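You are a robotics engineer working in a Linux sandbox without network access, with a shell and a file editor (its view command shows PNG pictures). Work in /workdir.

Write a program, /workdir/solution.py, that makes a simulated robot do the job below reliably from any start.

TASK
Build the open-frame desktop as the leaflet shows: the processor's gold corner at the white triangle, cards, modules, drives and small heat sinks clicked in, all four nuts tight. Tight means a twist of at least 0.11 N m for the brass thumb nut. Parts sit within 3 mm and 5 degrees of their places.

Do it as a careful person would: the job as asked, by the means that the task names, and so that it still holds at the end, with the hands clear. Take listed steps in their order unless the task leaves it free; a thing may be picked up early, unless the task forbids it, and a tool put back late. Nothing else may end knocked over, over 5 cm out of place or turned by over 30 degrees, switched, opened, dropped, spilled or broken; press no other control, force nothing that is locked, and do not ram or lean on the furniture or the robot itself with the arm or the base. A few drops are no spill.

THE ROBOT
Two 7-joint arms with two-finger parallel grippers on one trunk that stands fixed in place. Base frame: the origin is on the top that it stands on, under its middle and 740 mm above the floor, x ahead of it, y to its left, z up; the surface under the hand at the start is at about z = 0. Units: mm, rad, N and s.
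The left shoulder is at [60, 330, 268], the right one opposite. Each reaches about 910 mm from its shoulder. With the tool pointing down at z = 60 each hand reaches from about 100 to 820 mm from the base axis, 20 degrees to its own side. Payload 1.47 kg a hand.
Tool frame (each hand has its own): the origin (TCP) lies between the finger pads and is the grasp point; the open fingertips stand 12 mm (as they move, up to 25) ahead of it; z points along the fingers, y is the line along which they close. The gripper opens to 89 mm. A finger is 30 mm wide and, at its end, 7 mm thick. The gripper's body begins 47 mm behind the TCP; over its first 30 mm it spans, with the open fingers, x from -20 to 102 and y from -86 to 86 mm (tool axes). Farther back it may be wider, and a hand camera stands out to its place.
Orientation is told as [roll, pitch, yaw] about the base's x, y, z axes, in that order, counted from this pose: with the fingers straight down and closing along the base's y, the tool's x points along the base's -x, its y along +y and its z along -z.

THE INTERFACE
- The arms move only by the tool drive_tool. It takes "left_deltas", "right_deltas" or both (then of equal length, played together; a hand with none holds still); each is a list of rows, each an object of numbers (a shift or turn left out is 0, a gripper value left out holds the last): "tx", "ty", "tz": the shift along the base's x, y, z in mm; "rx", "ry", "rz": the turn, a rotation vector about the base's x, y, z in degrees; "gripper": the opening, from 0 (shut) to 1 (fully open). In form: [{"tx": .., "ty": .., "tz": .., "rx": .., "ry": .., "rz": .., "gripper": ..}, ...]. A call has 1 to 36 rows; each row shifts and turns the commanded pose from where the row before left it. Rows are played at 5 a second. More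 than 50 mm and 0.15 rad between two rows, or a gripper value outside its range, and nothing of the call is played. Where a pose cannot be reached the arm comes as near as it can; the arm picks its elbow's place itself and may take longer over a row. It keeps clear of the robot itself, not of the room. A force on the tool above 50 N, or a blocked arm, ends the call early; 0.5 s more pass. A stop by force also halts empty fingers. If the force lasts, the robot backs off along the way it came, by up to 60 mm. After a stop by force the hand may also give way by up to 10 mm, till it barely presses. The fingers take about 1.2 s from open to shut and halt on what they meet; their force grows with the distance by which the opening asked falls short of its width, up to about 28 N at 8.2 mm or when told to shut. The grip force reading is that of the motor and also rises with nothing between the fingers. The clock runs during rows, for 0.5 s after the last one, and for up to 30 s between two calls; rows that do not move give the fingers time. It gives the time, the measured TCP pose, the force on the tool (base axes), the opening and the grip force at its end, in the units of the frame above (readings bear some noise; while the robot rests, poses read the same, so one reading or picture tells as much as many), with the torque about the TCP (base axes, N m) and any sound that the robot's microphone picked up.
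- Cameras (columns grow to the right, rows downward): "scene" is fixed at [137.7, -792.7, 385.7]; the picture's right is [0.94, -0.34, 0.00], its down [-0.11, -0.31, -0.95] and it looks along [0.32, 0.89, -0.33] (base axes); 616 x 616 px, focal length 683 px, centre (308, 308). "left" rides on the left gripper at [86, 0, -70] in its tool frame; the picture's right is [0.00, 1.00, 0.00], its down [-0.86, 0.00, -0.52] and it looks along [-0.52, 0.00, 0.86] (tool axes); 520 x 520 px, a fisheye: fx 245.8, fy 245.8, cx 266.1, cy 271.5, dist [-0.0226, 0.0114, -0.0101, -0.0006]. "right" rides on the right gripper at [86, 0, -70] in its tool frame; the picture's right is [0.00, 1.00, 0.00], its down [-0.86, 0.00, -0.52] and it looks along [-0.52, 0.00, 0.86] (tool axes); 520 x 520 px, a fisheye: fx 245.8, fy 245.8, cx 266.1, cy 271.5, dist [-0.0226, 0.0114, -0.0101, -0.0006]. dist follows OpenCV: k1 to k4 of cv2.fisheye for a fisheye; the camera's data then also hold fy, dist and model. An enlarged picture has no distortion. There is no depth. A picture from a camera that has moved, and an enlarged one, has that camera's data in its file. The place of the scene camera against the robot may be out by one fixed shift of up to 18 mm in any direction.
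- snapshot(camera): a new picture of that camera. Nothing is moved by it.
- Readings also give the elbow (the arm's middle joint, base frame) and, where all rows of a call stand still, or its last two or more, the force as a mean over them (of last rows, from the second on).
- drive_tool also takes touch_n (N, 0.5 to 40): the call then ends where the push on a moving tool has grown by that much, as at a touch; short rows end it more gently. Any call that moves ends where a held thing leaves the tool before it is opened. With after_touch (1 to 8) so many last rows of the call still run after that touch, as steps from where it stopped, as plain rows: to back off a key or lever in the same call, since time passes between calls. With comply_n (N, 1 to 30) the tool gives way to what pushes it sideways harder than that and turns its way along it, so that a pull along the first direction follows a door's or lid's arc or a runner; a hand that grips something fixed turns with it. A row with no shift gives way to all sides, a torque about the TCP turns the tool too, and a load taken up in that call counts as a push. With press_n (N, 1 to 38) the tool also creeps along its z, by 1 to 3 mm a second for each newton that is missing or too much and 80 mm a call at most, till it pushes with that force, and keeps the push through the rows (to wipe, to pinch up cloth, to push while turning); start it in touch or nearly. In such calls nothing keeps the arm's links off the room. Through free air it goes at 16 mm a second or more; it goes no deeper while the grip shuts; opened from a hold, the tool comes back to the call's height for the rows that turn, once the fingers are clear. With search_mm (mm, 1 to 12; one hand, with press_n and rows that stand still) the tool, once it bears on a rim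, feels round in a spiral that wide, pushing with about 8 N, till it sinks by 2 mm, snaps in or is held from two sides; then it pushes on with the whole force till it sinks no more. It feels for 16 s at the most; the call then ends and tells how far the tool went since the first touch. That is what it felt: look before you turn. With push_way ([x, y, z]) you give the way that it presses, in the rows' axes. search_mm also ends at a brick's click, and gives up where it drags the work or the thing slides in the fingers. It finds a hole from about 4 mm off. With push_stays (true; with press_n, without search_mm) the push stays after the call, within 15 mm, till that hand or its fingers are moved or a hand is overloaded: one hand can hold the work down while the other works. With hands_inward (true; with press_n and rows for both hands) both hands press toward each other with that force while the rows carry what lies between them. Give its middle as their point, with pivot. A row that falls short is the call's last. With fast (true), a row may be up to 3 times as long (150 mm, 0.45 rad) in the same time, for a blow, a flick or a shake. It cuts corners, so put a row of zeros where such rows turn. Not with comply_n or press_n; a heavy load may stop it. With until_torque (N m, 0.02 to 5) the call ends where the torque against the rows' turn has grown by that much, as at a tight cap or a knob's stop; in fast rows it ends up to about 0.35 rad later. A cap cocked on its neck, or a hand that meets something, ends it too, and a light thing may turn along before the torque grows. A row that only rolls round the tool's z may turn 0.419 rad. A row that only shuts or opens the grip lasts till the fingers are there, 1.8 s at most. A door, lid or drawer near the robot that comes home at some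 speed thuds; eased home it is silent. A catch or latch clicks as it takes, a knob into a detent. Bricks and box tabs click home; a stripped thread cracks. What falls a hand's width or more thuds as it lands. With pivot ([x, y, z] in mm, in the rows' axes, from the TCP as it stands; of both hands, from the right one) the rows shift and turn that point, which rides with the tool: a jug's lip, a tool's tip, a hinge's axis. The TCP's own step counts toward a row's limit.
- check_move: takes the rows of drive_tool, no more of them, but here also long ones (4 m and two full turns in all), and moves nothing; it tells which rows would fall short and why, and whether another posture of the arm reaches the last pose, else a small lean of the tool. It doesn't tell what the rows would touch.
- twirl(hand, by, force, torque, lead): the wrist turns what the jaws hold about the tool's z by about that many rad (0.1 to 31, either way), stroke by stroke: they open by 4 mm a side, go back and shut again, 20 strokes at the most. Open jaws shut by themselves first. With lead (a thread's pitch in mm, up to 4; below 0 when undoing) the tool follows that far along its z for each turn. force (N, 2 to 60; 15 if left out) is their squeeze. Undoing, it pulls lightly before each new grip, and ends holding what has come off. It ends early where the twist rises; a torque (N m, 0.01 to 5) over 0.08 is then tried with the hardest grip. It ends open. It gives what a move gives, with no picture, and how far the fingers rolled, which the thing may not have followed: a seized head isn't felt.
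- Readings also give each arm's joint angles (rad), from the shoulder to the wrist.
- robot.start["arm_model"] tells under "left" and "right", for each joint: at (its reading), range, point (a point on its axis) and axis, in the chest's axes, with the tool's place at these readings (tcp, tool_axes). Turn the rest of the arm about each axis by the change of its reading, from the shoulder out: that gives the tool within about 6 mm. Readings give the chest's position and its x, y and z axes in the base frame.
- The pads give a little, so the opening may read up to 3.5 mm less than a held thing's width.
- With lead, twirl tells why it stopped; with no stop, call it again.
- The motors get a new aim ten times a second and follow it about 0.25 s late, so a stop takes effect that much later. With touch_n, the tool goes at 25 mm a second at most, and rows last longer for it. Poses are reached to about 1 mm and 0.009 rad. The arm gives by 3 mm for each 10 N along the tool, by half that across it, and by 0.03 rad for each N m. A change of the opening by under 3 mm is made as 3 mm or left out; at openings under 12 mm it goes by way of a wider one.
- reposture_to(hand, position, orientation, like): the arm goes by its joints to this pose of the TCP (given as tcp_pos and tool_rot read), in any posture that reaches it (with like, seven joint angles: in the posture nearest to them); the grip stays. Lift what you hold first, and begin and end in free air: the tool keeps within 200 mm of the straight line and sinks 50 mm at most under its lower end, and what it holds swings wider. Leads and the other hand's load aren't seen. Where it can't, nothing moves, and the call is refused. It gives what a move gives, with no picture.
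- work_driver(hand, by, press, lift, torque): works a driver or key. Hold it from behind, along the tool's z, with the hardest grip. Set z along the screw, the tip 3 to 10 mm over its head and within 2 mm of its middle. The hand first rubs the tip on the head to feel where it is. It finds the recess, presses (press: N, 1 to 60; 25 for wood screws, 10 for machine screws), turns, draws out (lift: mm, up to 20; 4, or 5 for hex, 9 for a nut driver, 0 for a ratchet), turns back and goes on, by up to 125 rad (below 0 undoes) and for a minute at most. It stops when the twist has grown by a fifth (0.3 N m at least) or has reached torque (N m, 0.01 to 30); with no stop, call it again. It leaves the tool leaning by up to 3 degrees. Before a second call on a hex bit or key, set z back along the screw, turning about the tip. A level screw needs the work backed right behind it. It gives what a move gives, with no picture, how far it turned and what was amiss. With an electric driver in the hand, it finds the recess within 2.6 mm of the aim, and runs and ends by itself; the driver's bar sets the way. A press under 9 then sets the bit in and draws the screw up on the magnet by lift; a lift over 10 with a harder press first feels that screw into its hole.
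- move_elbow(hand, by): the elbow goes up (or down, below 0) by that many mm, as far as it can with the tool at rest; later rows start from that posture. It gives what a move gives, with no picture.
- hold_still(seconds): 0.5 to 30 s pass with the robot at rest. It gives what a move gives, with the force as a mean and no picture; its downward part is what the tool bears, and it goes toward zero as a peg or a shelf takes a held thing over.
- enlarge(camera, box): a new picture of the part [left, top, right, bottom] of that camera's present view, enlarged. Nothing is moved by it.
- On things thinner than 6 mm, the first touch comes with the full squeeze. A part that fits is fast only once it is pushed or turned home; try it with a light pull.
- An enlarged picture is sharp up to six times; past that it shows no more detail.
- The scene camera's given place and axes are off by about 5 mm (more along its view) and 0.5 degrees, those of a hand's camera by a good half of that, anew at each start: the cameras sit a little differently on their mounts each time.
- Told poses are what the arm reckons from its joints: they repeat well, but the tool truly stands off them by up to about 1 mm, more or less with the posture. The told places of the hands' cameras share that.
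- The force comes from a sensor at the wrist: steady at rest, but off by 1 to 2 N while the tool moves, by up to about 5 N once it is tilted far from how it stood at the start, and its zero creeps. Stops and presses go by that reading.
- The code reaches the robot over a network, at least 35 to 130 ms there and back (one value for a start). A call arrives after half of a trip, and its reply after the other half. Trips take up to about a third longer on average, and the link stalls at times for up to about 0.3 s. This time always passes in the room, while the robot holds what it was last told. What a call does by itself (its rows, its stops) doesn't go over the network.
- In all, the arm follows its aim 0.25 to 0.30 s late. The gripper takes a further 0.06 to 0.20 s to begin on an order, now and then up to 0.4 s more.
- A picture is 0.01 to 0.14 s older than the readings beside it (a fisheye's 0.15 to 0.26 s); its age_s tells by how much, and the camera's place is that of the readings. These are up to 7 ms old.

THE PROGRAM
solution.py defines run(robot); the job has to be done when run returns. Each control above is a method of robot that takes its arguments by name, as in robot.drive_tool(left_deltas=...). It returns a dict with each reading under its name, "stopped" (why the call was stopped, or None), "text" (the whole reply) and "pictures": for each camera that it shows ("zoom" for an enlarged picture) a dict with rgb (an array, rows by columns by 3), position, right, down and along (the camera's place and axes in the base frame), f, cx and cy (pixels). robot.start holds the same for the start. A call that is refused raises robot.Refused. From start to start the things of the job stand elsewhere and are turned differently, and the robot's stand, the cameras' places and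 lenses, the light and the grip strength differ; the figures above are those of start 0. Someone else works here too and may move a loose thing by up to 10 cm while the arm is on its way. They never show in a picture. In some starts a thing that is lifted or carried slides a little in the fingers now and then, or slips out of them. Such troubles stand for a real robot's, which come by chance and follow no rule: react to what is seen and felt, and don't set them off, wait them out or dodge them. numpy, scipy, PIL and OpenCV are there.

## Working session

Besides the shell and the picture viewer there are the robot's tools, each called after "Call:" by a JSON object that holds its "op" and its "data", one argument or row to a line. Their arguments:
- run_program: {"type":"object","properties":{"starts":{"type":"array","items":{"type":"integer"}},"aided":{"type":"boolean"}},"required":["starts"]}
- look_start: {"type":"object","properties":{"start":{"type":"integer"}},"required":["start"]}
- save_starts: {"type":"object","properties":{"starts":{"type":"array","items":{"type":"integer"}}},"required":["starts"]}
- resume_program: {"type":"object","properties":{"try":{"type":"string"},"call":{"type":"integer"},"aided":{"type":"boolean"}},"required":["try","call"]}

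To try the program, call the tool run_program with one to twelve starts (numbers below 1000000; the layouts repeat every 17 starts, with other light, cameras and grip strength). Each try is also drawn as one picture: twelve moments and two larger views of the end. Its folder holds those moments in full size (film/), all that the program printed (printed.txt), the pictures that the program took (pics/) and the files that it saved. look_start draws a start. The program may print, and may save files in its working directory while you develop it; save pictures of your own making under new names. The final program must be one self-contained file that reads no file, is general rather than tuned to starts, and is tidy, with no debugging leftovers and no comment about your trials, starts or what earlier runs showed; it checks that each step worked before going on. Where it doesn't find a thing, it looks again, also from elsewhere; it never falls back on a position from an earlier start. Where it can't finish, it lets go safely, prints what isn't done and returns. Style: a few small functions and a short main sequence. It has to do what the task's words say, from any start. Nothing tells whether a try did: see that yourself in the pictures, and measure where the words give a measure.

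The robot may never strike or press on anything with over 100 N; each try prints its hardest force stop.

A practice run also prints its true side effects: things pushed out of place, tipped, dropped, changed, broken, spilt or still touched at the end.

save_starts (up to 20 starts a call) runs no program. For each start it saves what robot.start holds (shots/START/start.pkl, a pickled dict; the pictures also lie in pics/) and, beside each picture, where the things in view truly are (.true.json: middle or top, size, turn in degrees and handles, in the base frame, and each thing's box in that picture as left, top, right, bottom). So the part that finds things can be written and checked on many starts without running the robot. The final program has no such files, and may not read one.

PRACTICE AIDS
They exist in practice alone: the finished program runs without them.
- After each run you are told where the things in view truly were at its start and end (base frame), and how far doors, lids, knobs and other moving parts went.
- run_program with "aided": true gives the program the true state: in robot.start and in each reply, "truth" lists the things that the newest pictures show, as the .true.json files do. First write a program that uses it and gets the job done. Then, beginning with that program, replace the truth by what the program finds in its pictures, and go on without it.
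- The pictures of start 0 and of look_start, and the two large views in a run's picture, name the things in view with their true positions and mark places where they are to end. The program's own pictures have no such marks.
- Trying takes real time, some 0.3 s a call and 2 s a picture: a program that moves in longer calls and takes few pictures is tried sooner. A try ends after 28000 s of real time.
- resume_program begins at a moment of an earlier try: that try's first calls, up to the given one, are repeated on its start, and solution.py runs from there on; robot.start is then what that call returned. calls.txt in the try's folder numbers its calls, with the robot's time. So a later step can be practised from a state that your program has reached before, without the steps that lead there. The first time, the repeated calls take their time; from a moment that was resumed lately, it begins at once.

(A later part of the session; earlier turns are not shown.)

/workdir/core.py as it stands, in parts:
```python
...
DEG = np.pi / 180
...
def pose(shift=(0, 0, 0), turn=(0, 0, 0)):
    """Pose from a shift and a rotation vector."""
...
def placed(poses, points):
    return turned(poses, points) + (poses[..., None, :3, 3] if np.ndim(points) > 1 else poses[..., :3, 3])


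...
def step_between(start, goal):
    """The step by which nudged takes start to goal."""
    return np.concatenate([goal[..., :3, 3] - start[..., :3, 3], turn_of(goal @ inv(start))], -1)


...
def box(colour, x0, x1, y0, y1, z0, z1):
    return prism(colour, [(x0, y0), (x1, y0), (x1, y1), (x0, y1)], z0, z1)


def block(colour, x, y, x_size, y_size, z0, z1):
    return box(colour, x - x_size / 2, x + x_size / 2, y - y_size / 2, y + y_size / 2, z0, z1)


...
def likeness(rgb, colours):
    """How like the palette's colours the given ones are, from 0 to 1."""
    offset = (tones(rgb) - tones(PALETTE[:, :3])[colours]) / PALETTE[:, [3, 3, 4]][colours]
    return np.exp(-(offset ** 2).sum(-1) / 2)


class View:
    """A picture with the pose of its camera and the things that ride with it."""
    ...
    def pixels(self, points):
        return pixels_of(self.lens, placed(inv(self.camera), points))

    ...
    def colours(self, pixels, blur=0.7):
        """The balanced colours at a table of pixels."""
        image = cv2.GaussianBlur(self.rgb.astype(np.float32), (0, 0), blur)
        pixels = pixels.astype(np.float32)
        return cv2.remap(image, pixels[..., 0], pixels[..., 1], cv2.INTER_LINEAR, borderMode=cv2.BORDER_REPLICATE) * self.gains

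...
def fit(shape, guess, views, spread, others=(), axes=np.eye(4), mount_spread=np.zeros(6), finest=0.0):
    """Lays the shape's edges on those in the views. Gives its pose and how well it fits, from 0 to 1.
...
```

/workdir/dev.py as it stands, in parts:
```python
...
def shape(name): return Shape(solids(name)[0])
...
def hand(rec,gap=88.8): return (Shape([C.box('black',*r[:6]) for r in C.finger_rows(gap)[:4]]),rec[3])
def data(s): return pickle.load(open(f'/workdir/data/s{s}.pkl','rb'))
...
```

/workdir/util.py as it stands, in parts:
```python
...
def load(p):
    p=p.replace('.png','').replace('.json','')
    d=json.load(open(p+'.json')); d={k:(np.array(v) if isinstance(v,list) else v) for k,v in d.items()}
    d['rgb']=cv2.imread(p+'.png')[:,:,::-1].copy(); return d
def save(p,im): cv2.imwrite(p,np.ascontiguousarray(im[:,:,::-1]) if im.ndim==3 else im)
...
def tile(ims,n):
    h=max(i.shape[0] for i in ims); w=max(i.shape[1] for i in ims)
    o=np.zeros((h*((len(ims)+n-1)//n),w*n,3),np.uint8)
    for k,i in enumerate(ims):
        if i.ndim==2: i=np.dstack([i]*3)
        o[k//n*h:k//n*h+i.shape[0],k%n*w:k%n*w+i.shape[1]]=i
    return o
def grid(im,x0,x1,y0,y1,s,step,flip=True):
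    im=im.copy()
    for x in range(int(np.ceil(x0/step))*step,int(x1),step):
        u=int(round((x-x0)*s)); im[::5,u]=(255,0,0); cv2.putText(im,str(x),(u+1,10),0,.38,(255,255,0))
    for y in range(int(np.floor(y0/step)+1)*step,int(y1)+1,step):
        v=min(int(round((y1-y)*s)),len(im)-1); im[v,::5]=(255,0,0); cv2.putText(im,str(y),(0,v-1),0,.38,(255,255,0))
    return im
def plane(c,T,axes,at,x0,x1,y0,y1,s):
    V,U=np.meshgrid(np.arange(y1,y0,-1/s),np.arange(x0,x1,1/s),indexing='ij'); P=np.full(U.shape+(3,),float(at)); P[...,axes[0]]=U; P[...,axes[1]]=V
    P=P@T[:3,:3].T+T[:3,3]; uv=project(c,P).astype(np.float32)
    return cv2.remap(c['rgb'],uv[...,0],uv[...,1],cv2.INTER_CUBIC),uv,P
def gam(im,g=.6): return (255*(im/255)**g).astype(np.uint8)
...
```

View /workdir/v/a.png

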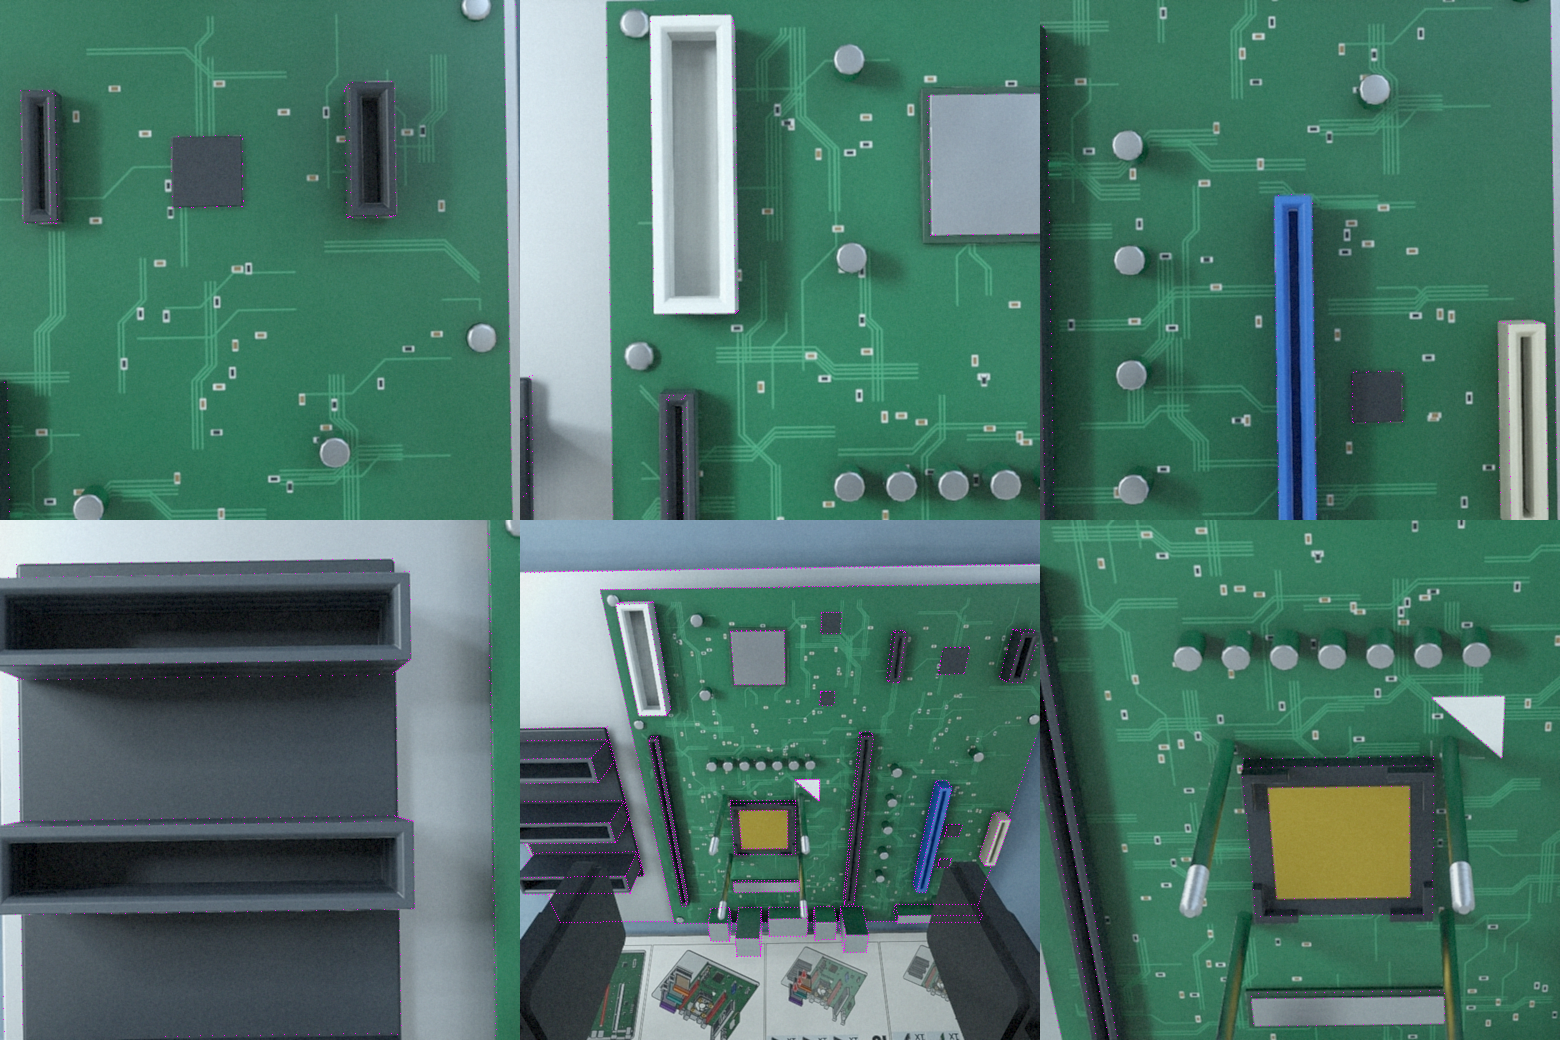

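```bash
cd /workdir; cat > models.txt <<'E'
#<FRAME
BOARD = 20
SOCKET = np.array([-3, 25])
# Colour, middle, size and height above the board.
SLOTS = {"memory 1": ("black", -66, 25, 7, 138.5, 7), "memory 2": ("black", 60, 25, 7, 138.5, 7),
         "graphics": ("blue", -118, 35, 7.1, 89.6, 10), "network": ("white", -162, 35, 7.1, 39.6, 10),
         "power": ("white", 56, -88, 15.6, 56.6, 10), "flash": ("black", -78, -88, 6.8, 25.5, 6.5),
         "coin": ("black", -142, -88, 8.7, 25.5, 10), "chipset": ("grey", -4, -88, 27.8, 27.8, 2.5),
         "regulator": ("grey", -3, 80, 49.8, 9.8, 2.3)}
BAYS = {"orange": (131, -30), "teal": (131, 15), "purple": (131, 60)}
FRAME = ([box("white", -175, 175, -130, 130, 0, 10), block("green", -48, 0, 244, 244, BOARD - 1.6, BOARD),
          block("black", *SOCKET, 43, 43, BOARD, BOARD + 3.8), block("gold", *SOCKET, 32.1, 32.1, BOARD, BOARD + 4),
          box("black", 92, 170, -46, 76, 10, 12), box("metal", -168, -104, 103, 111, BOARD, BOARD + 11.5)]
         + [block(colour, x, y, x_size, y_size, BOARD, BOARD + top) for colour, x, y, x_size, y_size, top in SLOTS.values()]
         + [block("black", x, y, 76.5, 16, 12, 38.4) for x, y in BAYS.values()]
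         + [box("metal", x0, x1, 104, 124, BOARD, BOARD + top) for x0, x1, top in
            ((-78, -61, 28), (-56, -40, 16), (-34, -4, 12), (2, 20, 30), (27, 42, 16))]
         + [block("black", x, y, size, size, BOARD, BOARD + 0.5) for x, y, size in
            ((-134, 60, 8), (-134, 30, 10), (-110, -85, 14), (-42, -65, 8), (-42, -105, 10))])
#>
E
cat > t2.py <<'E'
# calibrate the mounts of every recorded start, keep views in a light store
from dev import *
S=shape('FRAME'); MS=np.array([3,3,3,.005,.005,.005]); M={}
for s in range(17):
    D=data(s); t=[t for t in D['truth'].values() if t['name']=='computer frame'][0]
    F=pose([*t['centre'][:2],0],t['yaw']*DEG*Z); o=[]
    for side in ('left','right'):
        m=np.eye(4); V=[View(r[1],m,riders=[hand(r)]) for r in D['cal'] if r[0]==side]
        T,q=C.fit(S,F,V,np.array([1,1,.1,.0005,.0005,.007]),mount_spread=MS)
        M[s,side]=m; M[s,side,'F']=T; o.append((q,T)); d=step_between(np.eye(4),m)
        tri=[C.likeness(V[0].colours(V[0].pixels(placed(T,np.array([[-3+a*31.5,25+b*31.5,20.]])))[None])[0,0],3) for a,b in((-1,-1),(1,-1),(1,1),(-1,1))]
        print(s,side[0],len(V),'%.2f'%q,d[:3].round(1),(d[3:]/DEG).round(2),np.argmax(tri),end=' | ')
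    d=step_between(o[0][1],o[1][1]); print(d[:3].round(1),(d[5]/DEG).round(2))
pickle.dump(M,open('mounts.pkl','wb'))
E
python3 t2.py
cat >> dev.py <<'E'
def mounts(): return pickle.load(open('/workdir/mounts.pkl','rb'))
def closeups(s,name,M=None,D=None):
    M=M or mounts(); D=D or data(s); out=[]
    for k,recs in D['close'].items():
        if k[0]==name: out.append((D['truth'][k],[View(r[1],M[s,r[0]].copy(),riders=[hand(r)]) for r in recs]))
    return out
def run6(name):
    M=mounts(); out=[]
    for p in pickle.load(open('/workdir/runs/006_start0/log.pkl','rb'))[name]:
        out.append(View(p,M[0,'left' if name in('network card','graphics card','memory stick') else 'right'].copy()))
    return out
def cam(v): c=v.camera; return dict(v.lens,cx=v.lens['cx']-.5,cy=v.lens['cy']-.5,rgb=v.rgb,position=c[:3,3],right=c[:3,0],down=c[:3,1],along=c[:3,2])
def rect(v,T,axes,at,x0,x1,y0,y1,s,step=10,g=.6): return grid(gam(plane(cam(v),T,axes,at,x0,x1,y0,y1,s)[0],g),x0,x1,y0,y1,s,step)
E
cat > t.py <<'E'
from dev import *
ims=[]
for s,n,z in ((16,'network card',3),(12,'network card',3),(16,'graphics card',16),(6,'graphics card',25)):
    t,V=closeups(s,n)[0]; T=pose([*t['centre'][:2],0],t['yaw']*DEG*Z); print(t)
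    ims.append(rect(V[0],T,(0,1),z,-45,45,-85,85,4.4))
save('v/a.png',tile(ims,4))
E
python3 t.py
```

```text
0 l 4 0.37 [1.  0.8 4.5] [-0.05  0.15 -0.03] 0 | 0 r 4 0.38 [-0.3 -0.6 -0.5] [-0.23 -0.05 -0.12] 3 | [ 0.3 -0.8 -0. ] -0.09
1 l 4 0.36 [-1.3 -1.3  4.2] [-0.   -0.08 -0.01] 0 | 1 r 4 0.28 [ 0.7 -5.1 -0.4] [-0.15 -0.28 -0.03] 0 | [0.9 1.7 0. ] -0.11
2 l 4 0.36 [ 0.5 -0.5 -4.3] [-0.02  0.32 -0.04] 0 | 2 r 4 0.45 [ 0.5  2.3 -4.1] [ 0.02  0.13 -0.02] 3 | [-0.8  0.9  0. ] 0.23
3 l 4 0.37 [-0.9  1.9  4.1] [0.14 0.09 0.01] 0 | 3 r 4 0.31 [ 2.2 -1.6 -1.9] [0.02 0.2  0.09] 0 | [-0.8 -0.5  0. ] 0.04
4 l 4 0.36 [-1.2  0.3 -3.2] [-0.07 -0.05  0.07] 0 | 4 r 4 0.36 [ 4.  -4.1  4.4] [0.03 0.44 0.17] 1 | [-0.6  0.7  0. ] -0.04
5 l 4 0.39 [-0.7  0.2 -2.1] [-0.19  0.18 -0.09] 0 | 5 r 4 0.36 [-0.6  2.   0.4] [ 0.25 -0.17 -0.17] 0 | [0.4 1.2 0. ] -0.01
6 l 4 0.38 [1.1 0.5 5.7] [-0.35 -0.08  0.05] 0 | 6 r 4 0.38 [ 0.5  1.3 -0.2] [ 0.08 -0.14  0.04] 0 | [-1.1  0.1 -0. ] 0.19
7 l 4 0.39 [-1.3  1.2  0.9] [-0.02 -0.22 -0.2 ] 0 | 7 r 4 0.35 [-0.2 -0.   8.2] [-0.06  0.17 -0.23] 0 | [-1.1 -0.   0. ] -0.15
8 l 4 0.37 [-1.4 -0.5  4.1] [ 0.13 -0.53 -0.15] 0 | 8 r 4 0.30 [0.4 2.5 4.1] [ 0.08  0.04 -0.18] 0 | [-0.9  0.   0. ] -0.21
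9 l 4 0.39 [-1.7 -1.2 -2.2] [-0.08 -0.22  0.05] 0 | 9 r 4 0.43 [ 2.6 -0.7 -1.6] [ 0.29 -0.14  0.03] 0 | [ 1.1 -0.1  0. ] -0.16
10 l 4 0.31 [2.8 0.  4.3] [-0.26 -0.    0.1 ] 0 | 10 r 4 0.37 [-1.1 -0.9  0.3] [ 0.05  0.09 -0.02] 0 | [ 2.7 -1.4  0. ] -0.28
11 l 4 0.40 [-0.3 -0.3  2.5] [ 0.02  0.25 -0.22] 0 | 11 r 4 0.41 [ 0.2 -0.2 -0.1] [ 0.13  0.06 -0.02] 0 | [ 0.7  0.8 -0. ] 0.27
12 l 4 0.28 [ 1.8 -0.1  3.2] [ 0.03 -0.04 -0.04] 0 | 12 r 4 0.32 [-0.2  0.3  4.3] [ 0.06  0.02 -0.05] 0 | [-0.4  0.3  0. ] -0.12
13 l 4 0.32 [ 0.  -2.  -3.3] [ 0.09 -0.09 -0.06] 0 | 13 r 4 0.36 [-0.2 -0.8  0.4] [0.03 0.27 0.13] 0 | [ 0.2 -0.4  0. ] 0.18
14 l 4 0.40 [ 1.4 -2.6 -2.8] [0.24 0.03 0.02] 0 | 14 r 4 0.41 [-1.3 -2.1  2.8] [-0.   -0.04  0.11] 0 | [-0.9  0.5  0. ] 0.3
15 l 4 0.36 [-1.3 -1.4 -3.5] [-0.01 -0.15  0.05] 0 | 15 r 4 0.33 [ 0.4 -1.5  0. ] [-0.29  0.15  0.06] 0 | [0.1 1.9 0. ] -0.38
16 l 4 0.36 [-1.2  1.3  4. ] [ 0.01 -0.06 -0.11] 0 | 16 r 4 0.36 [1.8 0.5 5.2] [-0.1  -0.01  0.08] 0 | [1.1 1.7 0. ] 0.21
{'name': 'network card', 'centre': [362.0, 547.0, 8.0], 'size': [18.0, 113.0, 72.0], 'yaw': -57.0, 'tilt': 81, 'foot_top_z': [-11.0, 27.0]}
{'name': 'network card', 'centre': [527.0, 490.0, 8.0], 'size': [18.0, 113.0, 72.0], 'yaw': -73.0, 'tilt': 90, 'foot_top_z': [-2.0, 18.0]}
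{'name': 'graphics card', 'centre': [526.0, 479.0, 8.0], 'size': [18.0, 149.0, 72.0], 'yaw': -117.0, 'tilt': 90, 'foot_top_z': [-2.0, 18.0]}
{'name': 'graphics card', 'centre': [388.0, 491.0, 27.0], 'size': [18.0, 149.0, 72.0], 'yaw': 134.0, 'tilt': 73, 'foot_top_z': [-3.0, 58.0]}
```

View /workdir/v/a.png

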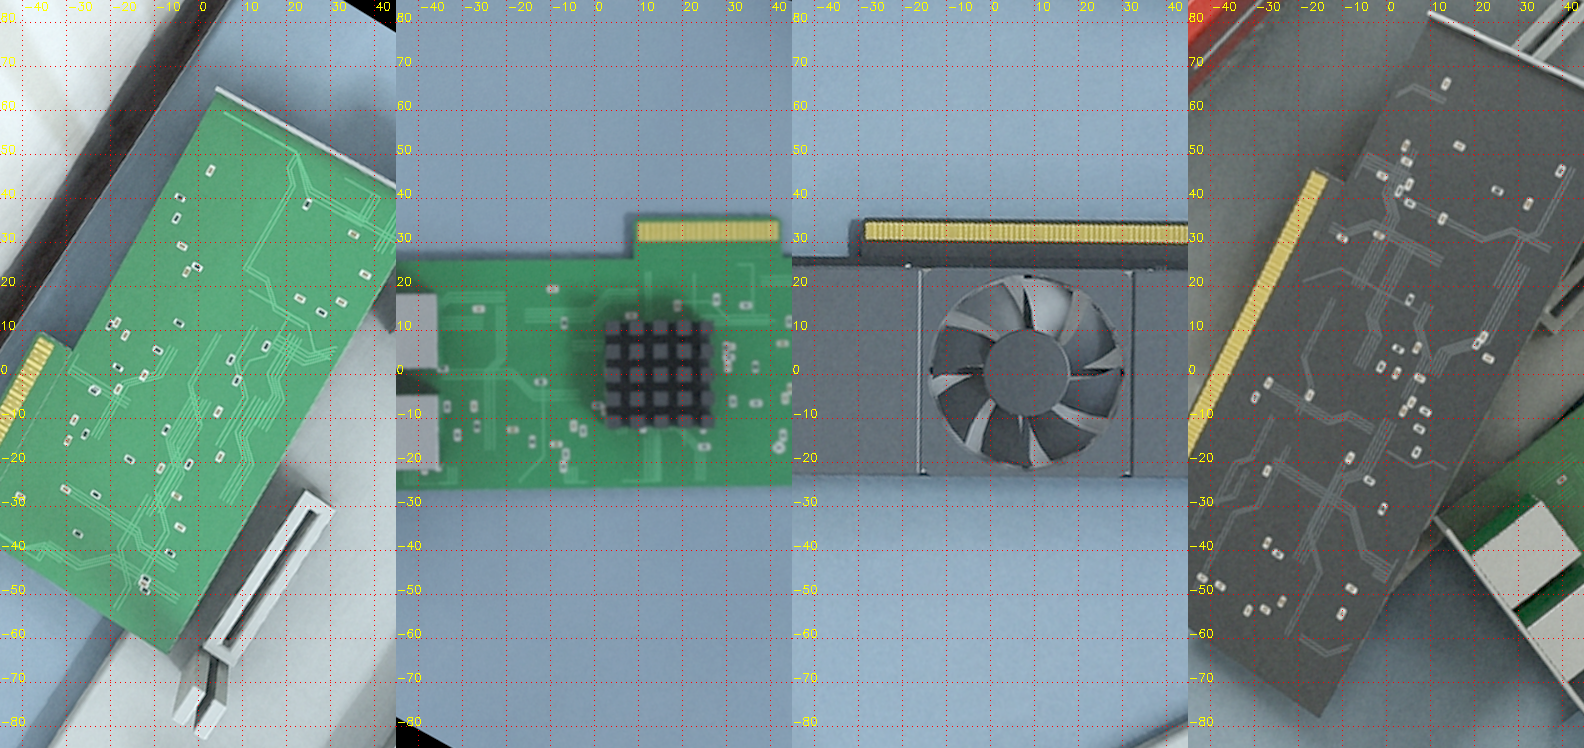

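```bash
cd /workdir; cat > t.py <<'E'
from dev import *
ims=[]
for s,n,z in ((12,'network card',2),(12,'network card',15),(16,'graphics card',2),(16,'graphics card',16)):
    t,V=closeups(s,n)[0]; T=pose([*t['centre'][:2],0],t['yaw']*DEG*Z)
    ims.append(rect(V[z>5],T,(0,1),z,-85,85,-42,42,4.6))
t,V=closeups(0,'memory stick')[0]; T=pose([*t['centre'][:2],0],t['yaw']*DEG*Z); V=run6('memory stick')
ims.append(rect(V[3],T,(1,2),3.5,-85,85,0,84,4.6)); ims.append(cv2.resize(gam(V[4].rgb[60:400]),None,fx=1.13,fy=1.13))
t,V=closeups(0,'graphics card')[0]; T=pose([*t['centre'][:2],0],t['yaw']*DEG*Z); V=run6('graphics card')
ims.append(rect(V[1],T,(1,0),68,-85,85,-42,42,4.6))
t,V=closeups(5,'network card')[0]; T=pose([*t['centre'][:2],0],t['yaw']*DEG*Z)
ims.append(rect(V[0],T,(1,0),68,-85,85,-42,42,4.6))
save('v/a.png',tile(ims,2))
E
python3 t.py
```

```text
(no output)
```

View /workdir/v/a.png

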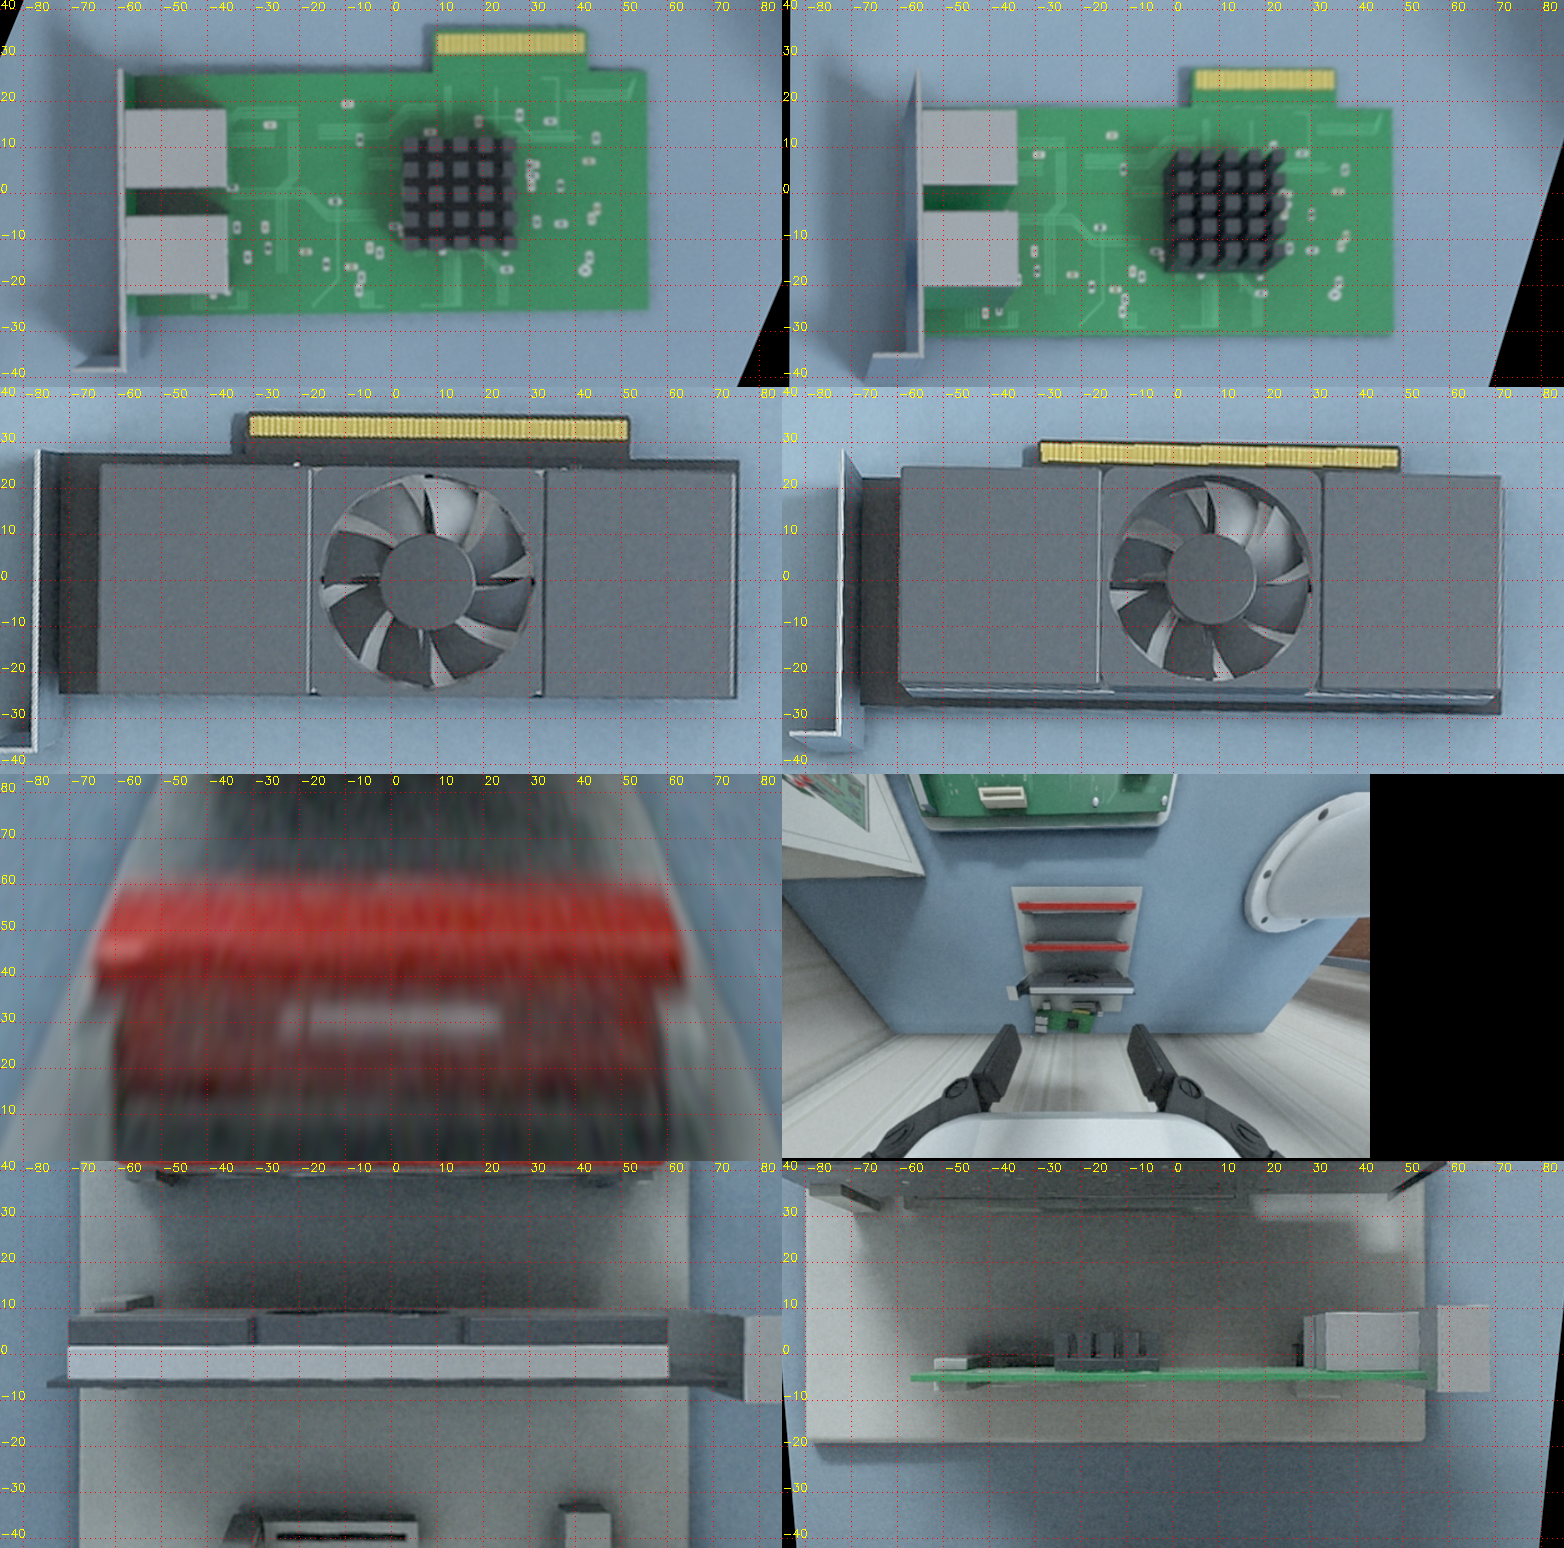

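```bash
cd /workdir; cat > t.py <<'E'
from dev import *
ims=[]; D=data(0); M=mounts()
def TT(n): t=closeups(0,n,M,D)[0][0]; return pose([*t['centre'][:2],0],t['yaw']*DEG*Z)
c=run6('processor cooler'); f=run6('cooler fan'); h=run6('chipset heat sink'); r=run6('regulator heat sink'); d=run6('purple disk drive')
ims=[rect(c[0],TT('processor cooler'),(0,1),26,-39,39,-39,39,5),gam(cv2.resize(c[2].rgb,(390,390))),rect(f[0],TT('cooler fan'),(0,1),15,-39,39,-39,39,5),gam(cv2.resize(f[2].rgb,(390,390))),
 rect(h[0],TT('chipset heat sink'),(0,1),14,-26,26,-26,26,7.5),gam(cv2.resize(h[2].rgb,(390,390))),rect(r[0],TT('regulator heat sink'),(0,1),16,-39,39,-39,39,5,g=.4),gam(cv2.resize(r[2].rgb,(390,390)),.45),
 gam(cv2.resize(d[2].rgb,(390,390))),gam(cv2.resize(d[3].rgb,(390,390)))]
r=D['survey'][-4]; v=View(r[1],M[0,'right']); ims.append(rect(v,TT('processor'),(0,1),8,-60,200,-80,180,1.5,20))
t=closeups(1,'memory stick')[0][0]; r=data(1)['survey'][0]; ims.append(rect(View(r[1],M[1,'left']),pose([*t['centre'][:2],0],t['yaw']*DEG*Z),(0,1),8,-160,100,-130,130,1.5,20))
save('v/a.png',tile(ims,4)); print(t,closeups(1,'memory stick')[1][0])
E
python3 t.py
```

```text
{'name': 'memory stick', 'centre': [345.0, 509.0, 26.0], 'size': [7.0, 133.0, 36.0], 'yaw': -90.0, 'tilt': 0, 'foot_top_z': [8.0, 44.0]} {'name': 'memory stick', 'centre': [345.0, 465.0, 26.0], 'size': [7.0, 133.0, 36.0], 'yaw': -90.0, 'tilt': 0, 'foot_top_z': [8.0, 44.0]}
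```

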